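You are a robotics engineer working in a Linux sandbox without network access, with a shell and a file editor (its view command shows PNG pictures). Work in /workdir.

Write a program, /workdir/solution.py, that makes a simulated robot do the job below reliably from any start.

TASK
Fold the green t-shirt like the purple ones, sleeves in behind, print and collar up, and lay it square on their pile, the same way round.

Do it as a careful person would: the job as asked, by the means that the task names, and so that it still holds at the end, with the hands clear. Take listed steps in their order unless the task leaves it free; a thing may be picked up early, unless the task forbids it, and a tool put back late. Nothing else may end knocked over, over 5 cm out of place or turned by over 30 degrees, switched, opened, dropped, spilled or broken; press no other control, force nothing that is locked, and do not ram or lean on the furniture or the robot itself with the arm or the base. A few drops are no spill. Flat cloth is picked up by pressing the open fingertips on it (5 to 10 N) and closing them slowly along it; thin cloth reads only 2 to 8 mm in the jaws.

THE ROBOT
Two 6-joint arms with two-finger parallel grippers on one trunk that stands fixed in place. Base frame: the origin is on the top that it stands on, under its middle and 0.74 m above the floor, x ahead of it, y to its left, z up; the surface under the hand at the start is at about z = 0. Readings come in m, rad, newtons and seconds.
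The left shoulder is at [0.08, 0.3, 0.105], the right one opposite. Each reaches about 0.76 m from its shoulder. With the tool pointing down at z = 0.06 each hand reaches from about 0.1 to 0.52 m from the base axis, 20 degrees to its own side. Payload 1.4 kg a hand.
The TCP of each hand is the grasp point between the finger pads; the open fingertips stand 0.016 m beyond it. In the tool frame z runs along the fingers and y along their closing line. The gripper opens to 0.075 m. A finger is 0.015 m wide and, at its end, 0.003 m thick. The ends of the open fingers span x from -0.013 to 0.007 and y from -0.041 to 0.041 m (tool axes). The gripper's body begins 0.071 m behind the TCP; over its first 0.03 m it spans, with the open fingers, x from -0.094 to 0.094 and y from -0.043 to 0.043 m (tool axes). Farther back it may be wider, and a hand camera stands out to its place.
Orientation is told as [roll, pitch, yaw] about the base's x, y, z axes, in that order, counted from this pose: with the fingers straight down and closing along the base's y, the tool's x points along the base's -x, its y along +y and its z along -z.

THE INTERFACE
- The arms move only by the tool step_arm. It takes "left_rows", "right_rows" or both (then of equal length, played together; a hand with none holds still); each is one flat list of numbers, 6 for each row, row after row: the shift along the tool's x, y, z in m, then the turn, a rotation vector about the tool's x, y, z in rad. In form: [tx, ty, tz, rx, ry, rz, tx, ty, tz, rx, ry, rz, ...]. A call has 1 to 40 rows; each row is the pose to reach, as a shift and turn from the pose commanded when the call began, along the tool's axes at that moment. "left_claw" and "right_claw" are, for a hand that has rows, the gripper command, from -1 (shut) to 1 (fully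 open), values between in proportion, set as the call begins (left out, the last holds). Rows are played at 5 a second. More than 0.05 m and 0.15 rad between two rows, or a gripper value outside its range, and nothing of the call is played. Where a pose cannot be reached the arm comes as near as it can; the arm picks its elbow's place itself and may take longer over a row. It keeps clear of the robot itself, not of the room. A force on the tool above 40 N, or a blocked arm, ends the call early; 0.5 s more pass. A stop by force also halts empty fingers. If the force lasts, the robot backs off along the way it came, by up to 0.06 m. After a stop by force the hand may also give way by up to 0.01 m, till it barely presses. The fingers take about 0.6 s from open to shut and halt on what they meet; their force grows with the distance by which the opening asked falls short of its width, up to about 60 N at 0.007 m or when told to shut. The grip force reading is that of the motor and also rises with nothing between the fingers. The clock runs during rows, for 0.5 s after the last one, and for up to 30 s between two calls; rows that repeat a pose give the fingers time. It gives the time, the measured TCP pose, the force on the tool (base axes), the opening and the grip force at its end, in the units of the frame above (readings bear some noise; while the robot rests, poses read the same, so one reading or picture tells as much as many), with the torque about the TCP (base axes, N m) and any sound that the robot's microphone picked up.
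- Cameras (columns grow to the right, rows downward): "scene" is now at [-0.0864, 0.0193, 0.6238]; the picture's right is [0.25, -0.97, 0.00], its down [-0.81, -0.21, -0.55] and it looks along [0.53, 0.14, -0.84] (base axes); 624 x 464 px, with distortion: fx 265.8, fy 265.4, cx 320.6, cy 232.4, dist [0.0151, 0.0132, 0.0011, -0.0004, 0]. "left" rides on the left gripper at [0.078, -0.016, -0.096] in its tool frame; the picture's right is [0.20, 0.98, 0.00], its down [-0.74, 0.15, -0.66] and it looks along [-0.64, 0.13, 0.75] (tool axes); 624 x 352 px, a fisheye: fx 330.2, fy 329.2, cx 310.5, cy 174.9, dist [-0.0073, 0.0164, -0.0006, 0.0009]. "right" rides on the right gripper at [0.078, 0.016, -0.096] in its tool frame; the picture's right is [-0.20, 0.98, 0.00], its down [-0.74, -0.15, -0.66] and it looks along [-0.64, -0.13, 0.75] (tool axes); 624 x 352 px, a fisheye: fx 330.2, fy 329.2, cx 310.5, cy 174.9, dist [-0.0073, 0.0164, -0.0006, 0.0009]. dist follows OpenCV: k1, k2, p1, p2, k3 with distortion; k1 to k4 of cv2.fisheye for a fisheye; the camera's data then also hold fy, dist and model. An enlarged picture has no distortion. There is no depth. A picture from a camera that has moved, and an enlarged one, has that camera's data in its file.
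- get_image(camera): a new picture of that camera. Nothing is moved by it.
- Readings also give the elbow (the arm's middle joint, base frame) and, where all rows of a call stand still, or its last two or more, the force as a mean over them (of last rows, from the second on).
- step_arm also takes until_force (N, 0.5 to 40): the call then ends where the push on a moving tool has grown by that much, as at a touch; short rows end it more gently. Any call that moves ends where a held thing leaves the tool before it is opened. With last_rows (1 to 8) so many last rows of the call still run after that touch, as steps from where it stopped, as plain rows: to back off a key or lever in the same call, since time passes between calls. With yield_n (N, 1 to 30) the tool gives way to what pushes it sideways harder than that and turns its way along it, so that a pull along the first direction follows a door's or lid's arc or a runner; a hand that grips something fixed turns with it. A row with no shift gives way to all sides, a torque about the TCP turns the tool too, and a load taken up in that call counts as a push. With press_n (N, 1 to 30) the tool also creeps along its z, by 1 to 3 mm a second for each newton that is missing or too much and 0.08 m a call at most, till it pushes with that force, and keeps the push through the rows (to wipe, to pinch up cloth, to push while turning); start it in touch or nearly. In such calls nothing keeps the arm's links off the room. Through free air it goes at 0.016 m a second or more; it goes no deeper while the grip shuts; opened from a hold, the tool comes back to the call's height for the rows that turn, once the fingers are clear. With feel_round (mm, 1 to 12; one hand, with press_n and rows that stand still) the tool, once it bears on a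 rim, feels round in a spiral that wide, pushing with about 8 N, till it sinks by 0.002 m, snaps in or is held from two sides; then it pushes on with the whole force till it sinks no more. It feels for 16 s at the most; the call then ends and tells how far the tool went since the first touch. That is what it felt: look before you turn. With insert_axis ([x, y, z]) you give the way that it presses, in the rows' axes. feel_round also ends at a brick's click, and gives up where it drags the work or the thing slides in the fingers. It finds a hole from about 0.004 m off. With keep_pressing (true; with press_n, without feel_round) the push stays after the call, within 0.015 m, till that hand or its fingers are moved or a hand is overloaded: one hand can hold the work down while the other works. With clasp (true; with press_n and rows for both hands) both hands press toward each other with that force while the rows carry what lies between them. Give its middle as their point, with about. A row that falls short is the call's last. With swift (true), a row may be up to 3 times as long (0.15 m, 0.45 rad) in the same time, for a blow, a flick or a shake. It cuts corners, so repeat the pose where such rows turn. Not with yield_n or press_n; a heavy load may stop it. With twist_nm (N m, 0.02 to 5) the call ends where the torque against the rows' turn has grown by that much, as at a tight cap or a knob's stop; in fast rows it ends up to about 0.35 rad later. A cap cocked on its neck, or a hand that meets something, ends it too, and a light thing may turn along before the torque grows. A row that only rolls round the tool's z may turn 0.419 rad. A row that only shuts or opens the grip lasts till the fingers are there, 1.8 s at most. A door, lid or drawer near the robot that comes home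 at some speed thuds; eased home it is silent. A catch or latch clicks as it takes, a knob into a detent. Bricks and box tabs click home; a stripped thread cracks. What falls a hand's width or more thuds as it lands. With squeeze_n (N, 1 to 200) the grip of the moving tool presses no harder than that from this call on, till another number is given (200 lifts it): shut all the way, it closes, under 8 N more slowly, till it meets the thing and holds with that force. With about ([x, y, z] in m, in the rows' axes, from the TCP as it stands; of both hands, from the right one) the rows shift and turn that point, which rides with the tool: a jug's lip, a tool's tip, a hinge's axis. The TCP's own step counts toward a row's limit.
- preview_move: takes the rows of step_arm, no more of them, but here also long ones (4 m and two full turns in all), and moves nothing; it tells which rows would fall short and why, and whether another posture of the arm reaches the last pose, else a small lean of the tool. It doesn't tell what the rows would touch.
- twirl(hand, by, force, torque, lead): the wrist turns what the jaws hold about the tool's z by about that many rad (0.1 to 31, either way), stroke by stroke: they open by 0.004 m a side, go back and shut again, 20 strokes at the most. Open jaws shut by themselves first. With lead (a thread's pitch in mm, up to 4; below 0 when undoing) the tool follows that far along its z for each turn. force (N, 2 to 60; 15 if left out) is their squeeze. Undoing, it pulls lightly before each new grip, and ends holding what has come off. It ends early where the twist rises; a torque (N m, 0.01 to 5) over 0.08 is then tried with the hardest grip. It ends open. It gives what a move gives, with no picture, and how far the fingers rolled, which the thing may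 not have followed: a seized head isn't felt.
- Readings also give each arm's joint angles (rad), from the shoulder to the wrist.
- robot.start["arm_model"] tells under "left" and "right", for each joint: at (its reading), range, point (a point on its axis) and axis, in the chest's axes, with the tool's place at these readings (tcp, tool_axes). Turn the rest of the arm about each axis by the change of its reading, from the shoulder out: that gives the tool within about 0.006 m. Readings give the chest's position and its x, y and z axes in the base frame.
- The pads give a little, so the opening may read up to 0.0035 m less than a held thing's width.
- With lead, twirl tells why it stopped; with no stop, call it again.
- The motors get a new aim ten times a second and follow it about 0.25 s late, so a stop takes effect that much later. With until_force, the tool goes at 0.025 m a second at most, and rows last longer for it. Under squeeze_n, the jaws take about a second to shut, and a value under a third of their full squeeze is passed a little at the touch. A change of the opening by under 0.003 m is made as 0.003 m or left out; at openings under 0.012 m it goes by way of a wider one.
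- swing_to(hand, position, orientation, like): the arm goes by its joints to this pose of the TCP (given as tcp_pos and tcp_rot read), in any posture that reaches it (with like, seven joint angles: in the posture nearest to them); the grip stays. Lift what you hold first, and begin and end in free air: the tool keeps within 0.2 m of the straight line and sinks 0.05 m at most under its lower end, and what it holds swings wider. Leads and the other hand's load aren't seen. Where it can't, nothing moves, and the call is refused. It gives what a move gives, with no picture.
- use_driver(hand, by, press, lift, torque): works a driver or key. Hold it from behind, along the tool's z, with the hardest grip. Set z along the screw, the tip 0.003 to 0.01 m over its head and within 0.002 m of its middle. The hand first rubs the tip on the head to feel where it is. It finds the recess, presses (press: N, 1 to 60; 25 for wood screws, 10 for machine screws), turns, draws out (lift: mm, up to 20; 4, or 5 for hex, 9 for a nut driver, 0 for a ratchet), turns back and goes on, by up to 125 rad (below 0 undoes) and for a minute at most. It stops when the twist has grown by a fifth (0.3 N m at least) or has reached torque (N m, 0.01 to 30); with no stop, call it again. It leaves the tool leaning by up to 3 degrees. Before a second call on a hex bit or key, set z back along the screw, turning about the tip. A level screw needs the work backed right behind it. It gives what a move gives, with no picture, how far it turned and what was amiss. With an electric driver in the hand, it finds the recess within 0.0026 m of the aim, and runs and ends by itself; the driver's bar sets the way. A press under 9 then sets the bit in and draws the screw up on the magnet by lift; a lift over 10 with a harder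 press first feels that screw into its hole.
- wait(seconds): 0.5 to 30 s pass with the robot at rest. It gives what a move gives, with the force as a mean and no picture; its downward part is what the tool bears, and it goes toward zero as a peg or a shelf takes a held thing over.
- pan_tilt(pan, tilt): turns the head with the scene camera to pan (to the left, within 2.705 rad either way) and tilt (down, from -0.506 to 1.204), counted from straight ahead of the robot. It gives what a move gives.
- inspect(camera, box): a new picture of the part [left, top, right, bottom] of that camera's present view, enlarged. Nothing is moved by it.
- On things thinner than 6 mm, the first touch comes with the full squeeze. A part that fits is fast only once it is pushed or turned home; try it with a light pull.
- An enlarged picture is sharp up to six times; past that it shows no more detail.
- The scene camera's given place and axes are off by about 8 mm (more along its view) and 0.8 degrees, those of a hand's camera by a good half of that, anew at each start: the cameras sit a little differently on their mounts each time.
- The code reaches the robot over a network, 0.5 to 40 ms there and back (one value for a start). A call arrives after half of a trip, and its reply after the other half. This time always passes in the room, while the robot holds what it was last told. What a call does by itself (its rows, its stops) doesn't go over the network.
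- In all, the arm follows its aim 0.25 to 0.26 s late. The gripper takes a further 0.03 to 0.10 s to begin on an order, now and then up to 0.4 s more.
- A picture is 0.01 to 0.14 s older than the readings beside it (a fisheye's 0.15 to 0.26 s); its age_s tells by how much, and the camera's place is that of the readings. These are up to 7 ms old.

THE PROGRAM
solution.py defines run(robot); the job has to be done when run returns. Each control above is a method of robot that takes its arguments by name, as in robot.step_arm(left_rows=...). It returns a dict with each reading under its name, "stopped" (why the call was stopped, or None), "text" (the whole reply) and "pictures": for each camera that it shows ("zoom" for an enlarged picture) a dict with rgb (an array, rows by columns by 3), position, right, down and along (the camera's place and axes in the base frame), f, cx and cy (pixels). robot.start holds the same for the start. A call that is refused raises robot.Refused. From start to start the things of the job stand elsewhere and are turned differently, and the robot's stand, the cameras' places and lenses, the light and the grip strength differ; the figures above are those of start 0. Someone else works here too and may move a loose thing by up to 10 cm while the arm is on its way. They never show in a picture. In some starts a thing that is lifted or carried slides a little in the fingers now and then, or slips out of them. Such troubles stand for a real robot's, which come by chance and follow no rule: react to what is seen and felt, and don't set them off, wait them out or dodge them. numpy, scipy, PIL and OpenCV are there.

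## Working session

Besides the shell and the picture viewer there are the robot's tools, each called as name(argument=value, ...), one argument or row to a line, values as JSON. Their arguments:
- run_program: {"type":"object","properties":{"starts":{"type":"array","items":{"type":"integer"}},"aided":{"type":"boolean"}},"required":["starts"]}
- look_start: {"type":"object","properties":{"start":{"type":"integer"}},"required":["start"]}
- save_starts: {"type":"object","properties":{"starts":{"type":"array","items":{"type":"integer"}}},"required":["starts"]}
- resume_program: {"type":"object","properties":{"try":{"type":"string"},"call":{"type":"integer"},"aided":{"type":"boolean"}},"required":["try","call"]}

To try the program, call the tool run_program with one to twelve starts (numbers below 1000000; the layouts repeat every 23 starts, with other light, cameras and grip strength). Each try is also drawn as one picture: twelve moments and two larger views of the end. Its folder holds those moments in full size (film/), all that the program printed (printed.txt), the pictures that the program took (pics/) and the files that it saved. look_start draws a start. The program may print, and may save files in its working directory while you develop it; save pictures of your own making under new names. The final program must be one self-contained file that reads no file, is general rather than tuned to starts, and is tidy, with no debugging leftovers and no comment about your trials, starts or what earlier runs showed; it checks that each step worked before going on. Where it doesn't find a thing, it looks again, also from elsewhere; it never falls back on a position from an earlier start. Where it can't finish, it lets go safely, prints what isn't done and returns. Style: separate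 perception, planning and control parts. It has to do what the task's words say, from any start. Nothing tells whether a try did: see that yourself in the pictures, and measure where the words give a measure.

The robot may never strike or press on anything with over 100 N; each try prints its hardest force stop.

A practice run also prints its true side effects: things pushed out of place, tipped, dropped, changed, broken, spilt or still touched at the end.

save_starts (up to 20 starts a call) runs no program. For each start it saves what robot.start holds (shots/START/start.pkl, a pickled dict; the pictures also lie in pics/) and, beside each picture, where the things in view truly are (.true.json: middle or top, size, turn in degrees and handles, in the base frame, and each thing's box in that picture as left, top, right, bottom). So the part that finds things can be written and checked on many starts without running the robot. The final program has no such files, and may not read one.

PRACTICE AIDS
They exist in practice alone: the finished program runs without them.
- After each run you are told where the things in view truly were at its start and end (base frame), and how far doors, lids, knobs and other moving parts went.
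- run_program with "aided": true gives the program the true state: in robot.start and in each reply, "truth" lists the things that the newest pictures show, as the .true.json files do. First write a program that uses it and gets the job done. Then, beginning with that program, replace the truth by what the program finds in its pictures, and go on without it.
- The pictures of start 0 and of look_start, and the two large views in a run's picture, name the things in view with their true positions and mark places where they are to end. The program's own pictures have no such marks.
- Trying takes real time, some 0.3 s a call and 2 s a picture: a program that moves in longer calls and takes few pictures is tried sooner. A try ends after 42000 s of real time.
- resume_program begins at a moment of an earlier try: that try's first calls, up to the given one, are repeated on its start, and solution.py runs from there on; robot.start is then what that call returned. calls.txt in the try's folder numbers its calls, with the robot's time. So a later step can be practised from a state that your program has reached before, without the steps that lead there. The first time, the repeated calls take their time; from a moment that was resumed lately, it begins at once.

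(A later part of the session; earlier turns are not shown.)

View /workdir/pics/m.png

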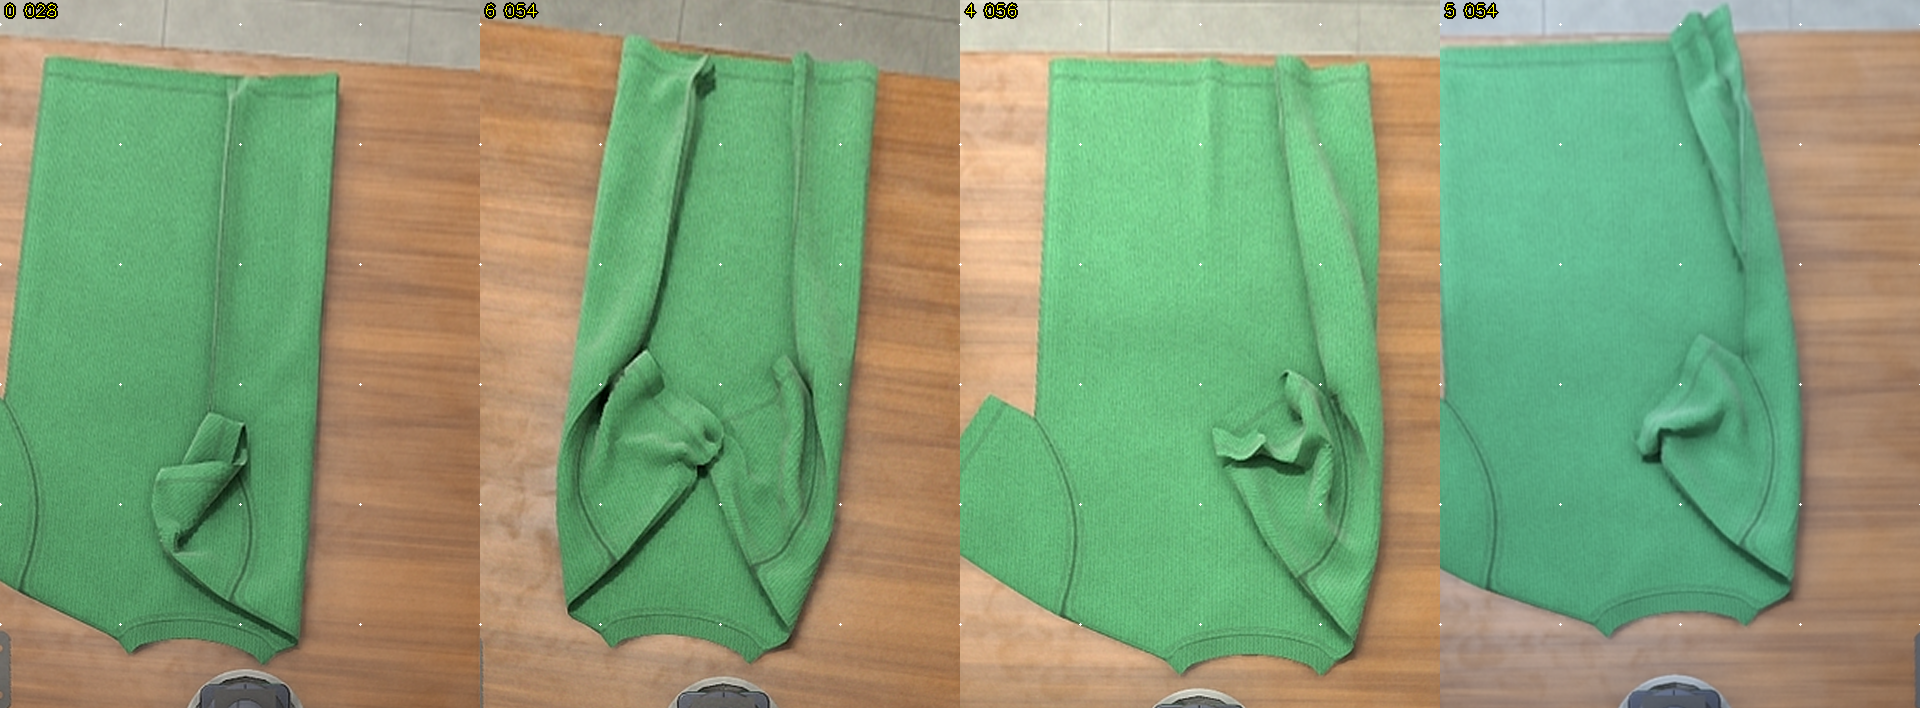

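```bash
cd /workdir/dev; ls -la; cat kin.py ctl.py
```

```text
total 84
drwxr-xr-x 2 agent agent 4096 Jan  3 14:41 .
drwxr-xr-x 7 agent agent 4096 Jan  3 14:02 ..
-rw-r--r-- 1 agent agent 5708 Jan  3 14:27 ctl.py
-rw-r--r-- 1 agent agent 3459 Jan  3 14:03 ctl0.py
-rw-r--r-- 1 agent agent 1057 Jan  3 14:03 e1.py
-rw-r--r-- 1 agent agent 1627 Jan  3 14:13 e2.py
-rw-r--r-- 1 agent agent  716 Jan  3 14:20 e3.py
-rw-r--r-- 1 agent agent  639 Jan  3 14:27 e4.py
-rw-r--r-- 1 agent agent 8456 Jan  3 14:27 exp.py
-rw-r--r-- 1 agent agent 2578 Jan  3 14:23 fake.py
-rw-r--r-- 1 agent agent 1146 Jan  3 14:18 fit1.py
-rw-r--r-- 1 agent agent  862 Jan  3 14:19 fit2.py
-rw-r--r-- 1 agent agent 3271 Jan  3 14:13 kin.py
-rw-r--r-- 1 agent agent 1328 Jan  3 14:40 mm.py
-rw-r--r-- 1 agent agent  840 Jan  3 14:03 mont.py
-rw-r--r-- 1 agent agent 1278 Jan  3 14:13 per0.py
-rw-r--r-- 1 agent agent  668 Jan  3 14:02 reach.py
-rw-r--r-- 1 agent agent 1207 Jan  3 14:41 tv.py
import math
import numpy as np
from scipy.spatial.transform import Rotation

DOWN = np.diag([-1.0, 1.0, -1.0])

def rot(v):
    return Rotation.from_rotvec(v).as_matrix()

def rotvec(R):
    return Rotation.from_matrix(R).as_rotvec()

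def axis_rot(a, t):
    K = np.array([[0, -a[2], a[1]], [a[2], 0, -a[0]], [-a[1], a[0], 0]])
    return np.eye(3) + math.sin(t) * K + (1 - math.cos(t)) * K @ K

def from_rpy(rpy):
    return Rotation.from_euler("xyz", rpy).as_matrix() @ DOWN

class Chain:
    def __init__(self, model, chest):
        self.live = [i for i, a in enumerate(model["axis"]) if np.linalg.norm(a) > 0.5]
        pick = lambda key: np.array([model[key][i] for i in self.live], float)
        self.at, self.range = pick("at"), pick("range")
        self.axis = pick("axis"); self.axis /= np.linalg.norm(self.axis, axis=1)[:, None]
        self.point = pick("point") + chest
        self.tcp = np.array(model["tcp"]) + chest
        self.tool = Rotation.from_matrix(np.array(model["tool_axes"]).T).as_matrix()

    def forward(self, q):
        R, t = np.eye(3), np.zeros(3)
        axes, points = [], []
        for a, p, d in zip(self.axis, self.point, q - self.at):
            axes.append(R @ a); points.append(R @ p + t)
            Rj = axis_rot(a, d)
            t = t + R @ (p - Rj @ p)
            R = R @ Rj
        return R @ self.tcp + t, R @ self.tool, np.array(axes), np.array(points)

    def solve(self, pos, R, q=None, margin=0.03, iters=40):
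        if q is None:
            q = self.at.copy()
            d = pos - self.point[0]
            q[0] = math.atan2(d[1], d[0]) * self.axis[0][2]
        lo, hi = self.range[:, 0] + margin, self.range[:, 1] - margin
        for _ in range(iters):
            p, Rq, axes, points = self.forward(q)
            e = np.r_[pos - p, 0.2 * rotvec(R @ Rq.T)]
            if e @ e < 1e-8: break
            J = np.vstack([np.cross(axes, p - points).T, 0.2 * axes.T])
            dq = np.linalg.solve(J.T @ J + 1e-4 * np.eye(6), J.T @ e)
            q = np.clip(q + dq * min(1, 0.4 / np.abs(dq).max()), lo, hi)
        return q, float(np.linalg.norm(e))

    def nearest(self, pos, R, q=None, margin=0.06):
        """Joint angles that put the TCP at pos with its axes as near to R as the joints allow."""
        if q is None:
            q = self.at.copy()
            d = pos - self.point[0]
            q[0] = math.atan2(d[1], d[0]) * self.axis[0][2]
        lo, hi = self.range[:, 0] + margin, self.range[:, 1] - margin
        lo[2] = 0.5
        q = np.clip(q, lo, hi)
        for _ in range(60):
            p, Rq, axes, points = self.forward(q)
            e = np.r_[pos - p, 0.02 * rotvec(R @ Rq.T)]
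            J = np.vstack([np.cross(axes, p - points).T, 0.02 * axes.T])
            free = np.ones(6, bool)
            while True:
                Jf = J * free
                dq = np.linalg.solve(Jf.T @ Jf + 2e-5 * np.eye(6), Jf.T @ e)
                stuck = free & (((q <= lo) & (dq < 0)) | ((q >= hi) & (dq > 0)))
                if not stuck.any(): break
                free &= ~stuck
            step = np.abs(dq).max()
            q = np.clip(q + dq * min(1, 0.3 / (step + 1e-12)), lo, hi)
            if step < 3e-4: break
        p, Rq, _, _ = self.forward(q)
        return q, p, Rq

SIDES = ("left", "right")
UP = np.array([0.0, 0.0, 1.0])
TIP = 0.016
ROW_TIME = 0.2
PLAY = np.array([0.005, 0.022, 0.016, 0.019, 0.015, 0.012])
STIFFNESS = np.array([80.0, 80.0, 80.0, 10.0, 10.0, 10.0])
LOG = open("log.txt", "w", buffering=1)

def log(*a):
    print(*a, file=LOG)

def lean(yaw, tilt, roll=0.0):
    """Tool axes: fingers lean by tilt toward the azimuth yaw, rolled about themselves."""
    return rot([0, 0, yaw]) @ rot([0, -tilt, 0]) @ DOWN @ rot([0, 0, roll])

def blend(R0, R1, t):
    return R0 @ rot(rotvec(R0.T @ R1) * t)

def claw_for(gap):
    return 2 * gap / 0.075 - 1

class Blocked(Exception):
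    pass

class Arm:
    def __init__(self, side, start):
        self.side = side
        self.chain = Chain(start["arm_model"][side], np.array(start["chest position"]))
        self.read(start)
        self.sent = self.q.copy()

    def read(self, reply):
        self.q = np.array(reply[self.side + "_joint angles"])[self.chain.live]
        self.pos = np.array(reply[self.side + "_tcp_pos"])
        self.R = from_rpy(reply[self.side + "_tcp_rot"])
        self.gap = reply[self.side + "_finger_gap"]
        self.force = np.array(reply[self.side + "_ft_force"])

    def joints(self, path):
        q, out = self.q, []
        for pos, R in path:
            q, p, _ = self.chain.nearest(pos, R, q)
            out.append(q)
        return out

    def aims(self, wanted, push=None):
        """Joint aims that lead the wanted angles by the joints' friction and by a push."""
        lead = np.clip(self.sent - self.q, -PLAY, PLAY)
        before, out = self.q, []
        for q in wanted:
            lead = np.clip(lead + 5 * (q - before), -PLAY, PLAY)
            before = q
            out.append(q + lead)
        if push is not None:
            p, _, axes, points = self.chain.forward(wanted[-1])
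            give = np.cross(axes, p - TIP * UP - points) @ push / STIFFNESS
            give += np.clip(3 * give, -PLAY, PLAY)
            out += [wanted[-1] + give] * 2
        return [np.clip(q, self.chain.range[:, 0] + 0.025, self.chain.range[:, 1] - 0.025) for q in out]

class Rig:
    def __init__(self, robot):
        self.robot = robot
        self.arms = {s: Arm(s, robot.start) for s in SIDES}
        self.last = robot.start

    def play(self, aims, tag="", gap=None, **options):
        """Send joint aims as rows, split where a step would be too long."""
        n = max(len(a) for a in aims.values())
        aims = {s: [self.arms[s].sent] + a + [a[-1]] * (n - len(a)) for s, a in aims.items()}
        rows = {s: [] for s in aims}
        for k in range(n):
            parts = 1
            for s, a in aims.items():
                (p0, R0), (p1, R1) = (self.arms[s].chain.forward(q)[:2] for q in a[k:k + 2])
                parts = max(parts, math.ceil(np.linalg.norm(p1 - p0) / 0.047), math.ceil(np.linalg.norm(rotvec(R0.T @ R1)) / 0.14))
            for s, a in aims.items():
                rows[s] += [a[k] + (a[k + 1] - a[k]) * i / parts for i in range(1, parts + 1)]
        for first in range(0, len(rows[s]), 40):
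            call = dict(options)
            for s, qs in rows.items():
                arm = self.arms[s]
                p0, R0 = arm.chain.forward(arm.sent)[:2]
                poses = [arm.chain.forward(q)[:2] for q in qs[first:first + 40]]
                call[s + "_rows"] = [float(v) for p, R in poses for v in np.r_[R0.T @ (p - p0), rotvec(R0.T @ R)]]
                if gap is not None:
                    call[s + "_claw"] = claw_for(gap[s] if isinstance(gap, dict) else gap)
                arm.sent = qs[first:first + 40][-1]
            self.last = r = self.robot.step_arm(**call)
            for arm in self.arms.values():
                arm.read(r)
            extra = [l for l in r['text'].split('\n') if not (l.startswith(('left_', 'right_', 'chest', 'head', 'clock')) or 'joints allow' in l)]
            log(tag, 't=%.1f' % r['clock'], r['stopped'] or '', *['| %s %s lead %s F %s gap %.4f' % (s[0], r[s + '_tcp_pos'], ((self.arms[s].sent - self.arms[s].q) * 1000).round().astype(int).tolist(), r[s + '_ft_force'], r[s + '_finger_gap']) for s in aims], *extra)
            if r["stopped"] or "out of reach" in r["text"]:
                for arm in self.arms.values():
                    arm.sent = arm.q.copy()
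                raise Blocked(r["stopped"] or tag + ": " + " ".join(extra)[50:200])

    def follow(self, paths, tag="", push=None, **options):
        self.play({s: self.arms[s].aims(self.arms[s].joints(p), push) for s, p in paths.items()}, tag, **options)
        log('      err', *['%s %s %.0fdeg' % (s[0], ((self.arms[s].pos - p[-1][0]) * 1000).round(1), np.degrees(np.linalg.norm(rotvec(self.arms[s].R.T @ p[-1][1])))) for s, p in paths.items()])

    def move(self, goals, tag="", speed=0.22, **options):
        """Straight lines through each hand's list of poses, the hands in step."""
        at = {s: (self.arms[s].pos, self.arms[s].R) for s in goals}
        paths = {s: [] for s in goals}
        for k in range(max(len(g) for g in goals.values())):
            to = {s: g[min(k, len(g) - 1)] for s, g in goals.items()}
            n = max(max(np.linalg.norm(to[s][0] - at[s][0]) / (speed * ROW_TIME), np.linalg.norm(rotvec(at[s][1].T @ to[s][1])) / 0.13) for s in goals)
            n = max(1, math.ceil(n))
            for s in goals:
                (p0, R0), (p1, R1) = at[s], to[s]
                paths[s] += [(p0 + (p1 - p0) * i / n, blend(R0, R1, i / n)) for i in range(1, n + 1)]
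            at = to
        self.follow(paths, tag, **options)

    def grip(self, sides, gap, tag="", **options):
        self.play({s: [self.arms[s].sent] for s in sides}, tag, gap=gap, **options)
```

```bash
cd /workdir/dev; cat exp.py e4.py fake.py; cat per0.py mm.py tv.py
```

```text
NECKS = [(0.088,0.047),(0.106,0.025),(0.093,-0.005),(0.077,0.047),(0.081,-0.033),(0.101,0.018),(0.084,0.036),(0.081,0.028),(0.092,0.043),(0.094,0.024),(0.144,-0.384),(0.102,-0.05),(0.087,-0.013),(0.084,0.043),(0.075,-0.033),(0.094,0.059),(0.094,0.014),(0.093,-0.028),(0.087,0.073),(0.088,-0.01),(0.088,0.063),(0.078,-0.027),(0.099,0.03)]
rad = math.radians
def green(r):
    return [t for t in r['truth'] if 'green' in t['name']][0]
def layout(robot):
    n = np.array(green(robot.start)['neck'][:2])
    return int(np.argmin([np.linalg.norm(n - x) for x in NECKS]))
class Frame:
    def __init__(self, origin, yaw):
        self.o = np.r_[origin[:2], 0.0]; self.yaw = yaw
        self.u = np.array([math.cos(yaw), math.sin(yaw), 0]); self.v = np.array([-math.sin(yaw), math.cos(yaw), 0])
    def at(self, u, v, z=0.0):
        return self.o + u * self.u + v * self.v + z * UP
    def local(self, p):
        d = np.array(p) - self.o
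        return np.array([d @ self.u, d @ self.v, d[2]])
def truth_frame(r):
    t = green(r); c = np.array(t['own_corners']); n = np.array(t['neck']); h = (c[0] + c[1]) / 2
    return Frame(n, math.atan2(h[1] - n[1], h[0] - n[0]))
def look(g, tag, F=None, box=(0.0, 0.66, -0.36, 0.40)):
    c = g.scene
    P = np.array([[x, y, 0] for x in box[:2] for y in box[2:]]) - c['position']
    z = P @ c['along']; u = c['cx'] + c['f'] * (P @ c['right']) / z; v = c['cy'] + c['f'] * (P @ c['down']) / z
    r = g.robot.inspect(camera='scene', box=[int(max(0, u.min())), int(max(0, v.min())), int(min(623, u.max())), int(min(463, v.max()))])
    if 'truth' in r:
        t = [t for t in r['truth'] if 'green' in t['name']]
        if t and F is not None:
            t = t[0]; log('LOOK', tag, 'own', [F.local(p).round(3).tolist() for p in t['own_corners']], 'neck', F.local(t['neck']).round(3), 'top', t['top_z'])
    return r
def head(g, pan, tilt):
    g.robot.pan_tilt(pan=pan, tilt=tilt)
    g.scene = g.robot.get_image(camera='scene')['pictures']['scene']
def least_tilt(arm, p, yaw, roll=0.0, lo=0.0):
    for t in np.arange(lo, 1.5, 0.04):
        R = lean(yaw, t, roll)
        q, pp, Rq = arm.chain.nearest(p, R)
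        if np.linalg.norm(pp - p) < 0.002 and np.linalg.norm(rotvec(R.T @ Rq)) < 0.02 and q[2] > 0.62: return t
    log('NO TILT', p, yaw); return 0.7
def pinch(g, grasps, gap=0.026, force=6.0, inward=None, tag=''):
    """grasps: side -> (fingertip point, R)"""
    tcp = {s: (p - TIP * R[:, 2], R) for s, (p, R) in grasps.items()}
    g.move({s: [(p + 0.07 * UP, R), (p + 0.018 * UP, R)] for s, (p, R) in tcp.items()}, tag + ' above', gap=gap)
    g.move({s: [(p + 0.010 * UP, R)] for s, (p, R) in tcp.items()}, tag + ' corr')
    g.move({s: [(p - 0.003 * UP, R)] for s, (p, R) in tcp.items()}, tag + ' down', speed=0.04)
    g.play({s: g.arms[s].aims([g.arms[s].q], -force * UP) for s in tcp}, tag + ' push')
    g.grip(list(tcp), 0.0, tag + ' shut', squeeze_n=60)
def arc(g, ends, heights, n, tag, turn=None):
    """ends: side -> (fingertip point, R)"""
    paths = {}
    for s, (p1, R1) in ends.items():
        a = g.arms[s]; p0 = a.pos + TIP * a.R[:, 2]; path = []
        for i in range(1, n + 1):
            t = i / n; w = (1 - math.cos(math.pi * t)) / 2
            R = blend(a.R, R1, t) if turn is None or s not in turn else turn[s](t)
            path.append((p0 + (p1 - p0) * w + heights[s] * math.sin(math.pi * t) * UP - TIP * R[:, 2], R))
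        paths[s] = path + [path[-1]]
    g.follow(paths, tag)
def release(g, sides, gap=0.03, tag='', shift=np.zeros(3)):
    g.grip(sides, gap, tag + ' open', squeeze_n=200)
    g.move({s: [(g.arms[s].pos + 0.03 * UP + shift, g.arms[s].R), (g.arms[s].pos + 0.08 * UP + shift, g.arms[s].R)] for s in sides}, tag + ' up')
def park(g):
    g.move({'left': [(np.array([0.36, 0.36, 0.15]), lean(0.1, 0.2))], 'right': [(np.array([0.33, -0.40, 0.13]), lean(-0.3, 0.2))]}, 'park')
def aside(sg):
    return (np.array([0.25, sg * 0.50, 0.16]), lean(sg * 0.8, 0.2))
def side_fold(g, F, sg, V):
    near, far = ('left', 'right') if sg > 0 else ('right', 'left')
    half = 0.1075; gap = V['gap']; inset = 0.004
    hem = F.at(0.484 - 0.025, sg * (0.1825 - inset))
    e = np.array([0.5, 0.866]); nrm = np.array([0.866, -0.5])
    su, sv = np.array([0.100, 0.278]) - 0.03 * e + inset * nrm
    slv = F.at(su, sg * sv)
    yaw_s = F.yaw + sg * rad(60)
    th = least_tilt(g.arms[near], hem + TIP * UP, F.yaw, lo=0.3); ts = least_tilt(g.arms[far], slv + TIP * UP, yaw_s, lo=0.4)
    log('tilts', np.degrees([th, ts]))
    g.move({near: [aside(sg)], far: [(np.array([0.28, -sg * 0.05, 0.12]), lean(yaw_s * 0.7, 0.3))]}, 'go', gap=gap)
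    pinch(g, {far: (slv, lean(yaw_s, ts))}, gap)
    look(g, 'pinched', F)
    m = V['short']
    f0 = 0.4
    arc(g, {far: (F.at(su, sg * (half + 0.035), 0.085), None)}, {far: 0.025}, 8, 'fold', {far: lambda t: lean(yaw_s, ts * (1 - f0 * t), sg * V['turn'] * f0 * t)})
    g.move({near: [(np.array([0.42, sg * 0.32, 0.15]), lean(0, 0.3))]}, 'go')
    pinch(g, {near: (hem, lean(F.yaw, th))}, gap)
    look(g, 'pinched', F)
    hem1 = F.at(0.484 - 0.025, sg * (2 * half - (0.1825 - inset) + m), 0.008)
    slv1 = F.at(su, sg * (2 * half - sv + m), 0.010 if V['first'] == sg else 0.016)
    th1 = least_tilt(g.arms[near], hem1 + TIP * UP, F.yaw, lo=0.3)
    turn = {far: lambda t: lean(yaw_s, ts * (1 - f0) * (1 - t), sg * V['turn'] * (f0 + (1 - f0) * t))}
    arc(g, {near: (hem1, lean(F.yaw, th1)), far: (slv1, None)}, {near: V['k'] * 0.071, far: 0.04}, 12, 'fold', turn)
    look(g, 'folded', F)
    release(g, SIDES)
    park(g)
    look(g, 'side done', F)
def side_seq(g, F, V):
    half = 0.1075; gap = V['gap']; inset = 0.004
    for sg in (V['first'], -V['first']):
        s = 'left' if sg > 0 else 'right'
        p = np.array([0.103, 0.278 - 0.010]); a = rad(V['diag']); d = np.array([math.cos(a), math.sin(a)]); n = np.array([-d[1], d[0]])
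        r = (p - [0, half]) @ n; p1 = p - (2 * r - V['short']) * n
        R = lean(F.yaw, -0.5)
        g.move({s: [(F.at(0.2, sg * 0.25, 0.11), lean(F.yaw, -0.1))]}, 'go', gap=gap)
        pinch(g, {s: (F.at(p[0], sg * p[1]), R)}, gap)
        look(g, 'pinched', F)
        arc(g, {s: (F.at(p1[0], sg * p1[1], 0.010 if V['first'] == sg else 0.016), lean(F.yaw - sg * 2 * a, 0))}, {s: V['k'] * r * 0.85}, 14, 'fold')
        release(g, [s])
        g.move({s: [(np.array([0.38, sg * 0.28, 0.13]), lean(0, 0.3))]}, 'go')
        look(g, 'sleeve done', F)
    for sg in (V['first'], -V['first']):
        s = 'left' if sg > 0 else 'right'
        c = np.array(green(g.last)['own_corners'][0 if sg > 0 else 1]); c[2] = 0
        hem = c - 0.025 * F.u - sg * inset * F.v
        th = least_tilt(g.arms[s], hem + TIP * UP, F.yaw, lo=0.3)
        pinch(g, {s: (hem, lean(F.yaw, th))}, gap)
        hem1 = F.at(0.484 - 0.025, sg * (2 * half - (0.1825 - inset) + V['short']), 0.008)
        arc(g, {s: (hem1, lean(F.yaw, least_tilt(g.arms[s], hem1 + TIP * UP, F.yaw, lo=0.3)))}, {s: V['k'] * 0.071}, 10, 'fold')
        release(g, [s])
        g.move({s: [(np.array([0.38, sg * 0.3, 0.15]), lean(0, 0.3))]}, 'go')
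        look(g, 'hem done', F)
def half_A(g, F, V):
    gr = {}
    for s, sg in (('left', 1), ('right', -1)):
        gr[s] = (F.at(0.003 + 0.006, sg * 0.088), lean(F.yaw, V['scoop'], sg * math.pi / 2))
    g.move({s: [(F.at(0.1, sg * 0.16, 0.11), gr[s][1])] for s, sg in (('left', 1), ('right', -1))}, 'go')
    pinch(g, gr, V['gap'])
    look(g, 'pinched', F)
    ends = {s: (F.at(0.484 - 0.02, sg * 0.088, 0.02), lean(F.yaw, 0.5, sg * math.pi / 2)) for s, sg in (('left', 1), ('right', -1))}
    arc(g, ends, {s: 0.14 for s in SIDES}, 20, 'half')
    look(g, 'folded', F)
    release(g, SIDES)
    park(g)
    look(g, 'half done', F)
def half_B(g, F, V):
    gr = {}
    for s, sg in (('left', 1), ('right', -1)):
        p = F.at(0.484 - 0.02, sg * (0.1075 - 0.006))
        gr[s] = (p, lean(F.yaw, least_tilt(g.arms[s], p + TIP * UP, F.yaw)))
    pinch(g, gr, V['gap'] + 0.006)
    look(g, 'pinched', F)
    ends = {s: (F.at(0.025, sg * 0.1015, 0.02), lean(F.yaw, 0.5)) for s, sg in (('left', 1), ('right', -1))}
    arc(g, ends, {s: 0.14 for s in SIDES}, 20, 'half')
    look(g, 'folded', F)
    release(g, SIDES)
    park(g)
    look(g, 'half done', F)

def run(robot):
    import time, traceback; t0 = time.time()
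    try: main(robot)
    except Exception as e:
        log(traceback.format_exc()); print('ERR', repr(e)[:200])
    print(round(time.time() - t0))
def main(robot):
    g = Rig(robot); k = layout(robot); F = truth_frame(robot.start)
    V = dict(gap=0.026, k=0.7, turn=rad(100), short=0.008, first=-1, half='A', scoop=0.0, seq=False, diag=8.8)
    V.update({0: {}, 1: dict(half='B'), 2: dict(turn=0, scoop=0.4), 3: dict(gap=0.036, half='B'), 4: dict(seq=True, scoop=0.4), 5: dict(seq=True, diag=4, half='B'), 6: dict(seq=True, gap=0.036), 7: dict(seq=True, half='B')}[k])
    log(k, V)
    head(g, 0.0, 1.0)
    if V['seq']: side_seq(g, F, V)
    else:
        for sg in (V['first'], -V['first']):
            side_fold(g, F, sg, V)
    (half_A if V['half'] == 'A' else half_B)(g, F, V)
"""Kinematic stand-in for the robot: checks rows, reach and code paths offline."""
import pickle, json, sys, math, numpy as np, importlib.util, os
sys.path.insert(0,'/workdir/dev')
from kin import *
class Fake:
    class Refused(Exception): pass
    def __init__(self,k):
        self.start=pickle.load(open(f'/workdir/shots/{k}/start.pkl','rb'))
        self.truth=json.load(open(f'/workdir/shots/{k}/pics/000_scene.true.json'))['things']; self.start['truth']=self.truth
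        self.ch={s:Chain(self.start['arm_model'][s],np.array(self.start['chest position'])) for s in('left','right')}
        self.q={s:c.at.copy() for s,c in self.ch.items()}; self.cmd=dict(self.q); self.t=0; self.gap={'left':.075,'right':.075}
    def reply(self):
        r=dict(stopped=None,text='',clock=self.t,truth=self.truth,pictures=dict(self.start['pictures'],zoom=self.start['pictures']['scene']))
        for s,c in self.ch.items():
            p,R=c.forward(self.q[s])[:2]
            r[s+'_tcp_pos']=p.round(4).tolist(); r[s+'_tcp_rot']=Rotation.from_matrix(R@DOWN).as_euler('xyz').tolist()
            r[s+'_joint angles']=np.insert(self.q[s],2,0).tolist(); r[s+'_finger_gap']=max(self.gap[s],0.003); r[s+'_ft_force']=[0,0,0]
        return r
    def step_arm(self,**a):
        PL=np.array([0.005, 0.022, 0.016, 0.019, 0.015, 0.012])
        for s,c in self.ch.items():
            if s+'_rows' not in a: continue
            rows=np.array(a[s+'_rows']).reshape(-1,6); n=len(rows); assert n<=40
            if s+'_claw' in a: self.gap[s]=(a[s+'_claw']+1)*0.0375
            p0,R0=c.forward(self.cmd[s])[:2]; pp,RR=p0,R0
            for w in rows:
                p,R=p0+R0@w[:3],R0@rot(w[3:])
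                k=3 if a.get('swift') else 1
                assert np.linalg.norm(p-pp)<=0.05*k and np.linalg.norm(rotvec(R.T@RR))<=0.15*k,'step'
                pp,RR=p,R
                self.cmd[s],e=c.solve(p,R,self.cmd[s],margin=0.0)
                if e>0.002: print('short',s,p.round(3),round(e,3))
                q=np.clip(self.q[s],self.cmd[s]-PL,self.cmd[s]+PL)
                pq,Rq=c.forward(q)[:2]
                if (pq+0.016*Rq[:,2])[2]>-0.003: self.q[s]=q
        self.t+=n*0.2+0.5
        return self.reply()
    def pan_tilt(self,**a): return self.reply()
    get_image=inspect=wait=pan_tilt
if __name__=='__main__':
    os.chdir('/tmp')
    for k in map(int,sys.argv[1:]):
        spec=importlib.util.spec_from_file_location('sol','/workdir/solution.py'); m=importlib.util.module_from_spec(spec); spec.loader.exec_module(m)
        f=Fake(k); m.run(f); print(k,'sim time',f.t)
import cv2, numpy as np, pickle, json
def project(pic, P):
    d = P - pic['position']
    x, y, z = d @ pic['right'], d @ pic['down'], d @ pic['along']
    z = np.maximum(z, 1e-3)
    x, y = x / z, y / z
    if pic.get('model') == 'radial':
        k1, k2, p1, p2, k3 = pic['dist']; r2 = x * x + y * y
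        s = 1 + k1 * r2 + k2 * r2 ** 2 + k3 * r2 ** 3
        x, y = x * s + 2 * p1 * x * y + p2 * (r2 + 2 * x * x), y * s + p1 * (r2 + 2 * y * y) + 2 * p2 * x * y
    elif pic.get('model') == 'fisheye':
        r = np.hypot(x, y) + 1e-9; t = np.arctan(r); k = pic['dist']
        s = t * (1 + k[0] * t**2 + k[1] * t**4 + k[2] * t**6 + k[3] * t**8) / r
        x, y = x * s, y * s
    return np.stack([pic['cx'] + pic['f'] * x, pic['cy'] + pic.get('fy', pic['f']) * y], -1)
def top(pic, z=0.002, x0=0.7, x1=-0.05, y0=0.6, y1=-0.45, res=0.001):
    X, Y = np.meshgrid(np.arange(x0, x1, -res), np.arange(y0, y1, -res), indexing='ij')
    uv = project(pic, np.stack([X, Y, np.full_like(X, z)], -1)).astype(np.float32)
    return cv2.remap(pic['rgb'], uv[..., 0], uv[..., 1], cv2.INTER_CUBIC)
def load(f):
    p = json.load(open(f[:-4] + '.json')); p = {k: np.array(v) if isinstance(v, list) else v for k, v in p.items()}
    p['rgb'] = cv2.imread(f)[..., ::-1].copy(); return p
"""montage: mm.py cols width run:idx,idx ... (idx into the sorted zoom pictures; a:b ranges)"""
import sys,glob,cv2,numpy as np,os
cols,w=int(sys.argv[1]),int(sys.argv[2]); ims=[]
for a in sys.argv[3:]:
    run,_,sel=a.partition(':'); r,_,st=run.partition('/')
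    d=glob.glob('/workdir/runs/%s_*%s'%(r,st) if st else '/workdir/runs/%s_*'%r)
    d=[x for x in d if not st or x.endswith('start'+st)][0]
    fs=[f for f in sorted(glob.glob(d+'/pics/*.png')) if not os.path.basename(f).startswith('000') and 'scene' not in f]
    if sel:
        o=[]
        for x in sel.split(','):
            if '..' in x:
                i,j=x.split('..'); o+=fs[int(i) if i else None:int(j) if j else None]
            else: o.append(fs[int(x)])
        fs=o
    for f in fs:
        im=cv2.imread(f); im=cv2.resize(im,None,fx=w/im.shape[1],fy=w/im.shape[1],interpolation=cv2.INTER_AREA)
        cv2.putText(im,st+' '+os.path.basename(f)[:3],(4,16),0,0.55,(0,0,0),3); cv2.putText(im,st+' '+os.path.basename(f)[:3],(4,16),0,0.55,(0,255,255),1); ims.append(im[:int(w*0.8),:w])
h=max(i.shape[0] for i in ims)
ims=[np.pad(i,((0,h-i.shape[0]),(0,w-i.shape[1]),(0,0))) for i in ims]
while len(ims)%cols: ims.append(np.zeros((h,w,3),np.uint8))
cv2.imwrite('/workdir/pics/m.png',np.vstack([np.hstack(ims[i:i+cols]) for i in range(0,len(ims),cols)]))
"""top views: tv.py cols z x0,x1,y0,y1 scale run/start:idx,..."""
import sys,glob,os
from per0 import *
cols=int(sys.argv[1]); z=float(sys.argv[2]); x0,x1,y0,y1=map(float,sys.argv[3].split(',')); res=0.001/float(sys.argv[4]); ims=[]
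for a in sys.argv[5:]:
    run,_,sel=a.partition(':'); r,_,sts=run.partition('/')
    ds=sorted(glob.glob('/workdir/runs/%s_*'%r),key=lambda d:(len(d),d))
    if sts: ds=[x for x in ds if x.split('start')[-1] in sts.split(',')]
    for d in ds:
        fs=[f for f in sorted(glob.glob(d+'/pics/*zoom.png'))]
        for x in sel.split(','):
            try: f=fs[int(x)]
            except IndexError: continue
            im=top(load(f),z,x1,x0,y1,y0,res)[...,::-1].copy()
            for gx in np.arange(-1,1,0.1):
                for gy in np.arange(-1,1,0.1): cv2.circle(im,(int((y1-gy)/res),int((x1-gx)/res)),1,(255,255,255),-1)
            t=d.split('start')[-1]+' '+os.path.basename(f)[:3]
            cv2.putText(im,t,(4,16),0,0.55,(0,0,0),3); cv2.putText(im,t,(4,16),0,0.55,(0,255,255),1); ims.append(im)
while len(ims)%cols: ims.append(np.zeros_like(ims[0]))
cv2.imwrite('/workdir/pics/m.png',np.vstack([np.hstack(ims[i:i+cols]) for i in range(0,len(ims),cols)]))
```

View /workdir/start0/pics/000_scene.png

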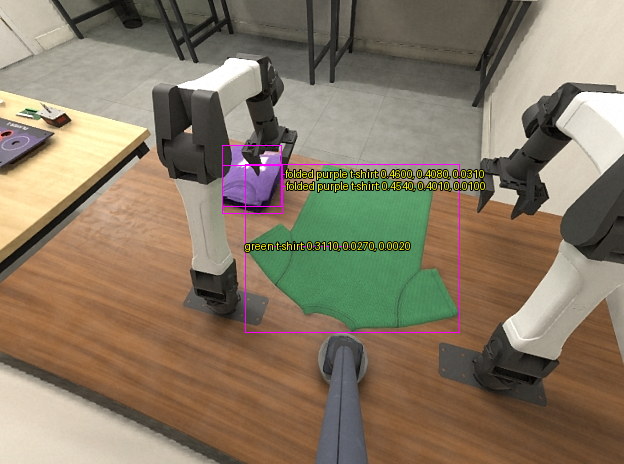

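```bash
cd /workdir/dev; python3 mm.py 3 620 009/0:0..5 009/6:-4.. ; ls ../runs/009_start6/ ../runs/009_start6/pics | head -50
```

```text
../runs/009_start6/:
calls.txt
film
film.png
log.txt
pics
printed.txt
solution.py

../runs/009_start6/pics:
000_left.json
000_left.png
000_right.json
000_right.png
000_scene.json
000_scene.png
002_scene.json
002_scene.png
010_zoom.json
010_zoom.png
016_zoom.json
016_zoom.png
024_zoom.json
024_zoom.png
030_zoom.json
030_zoom.png
042_zoom.json
042_zoom.png
054_zoom.json
054_zoom.png
```

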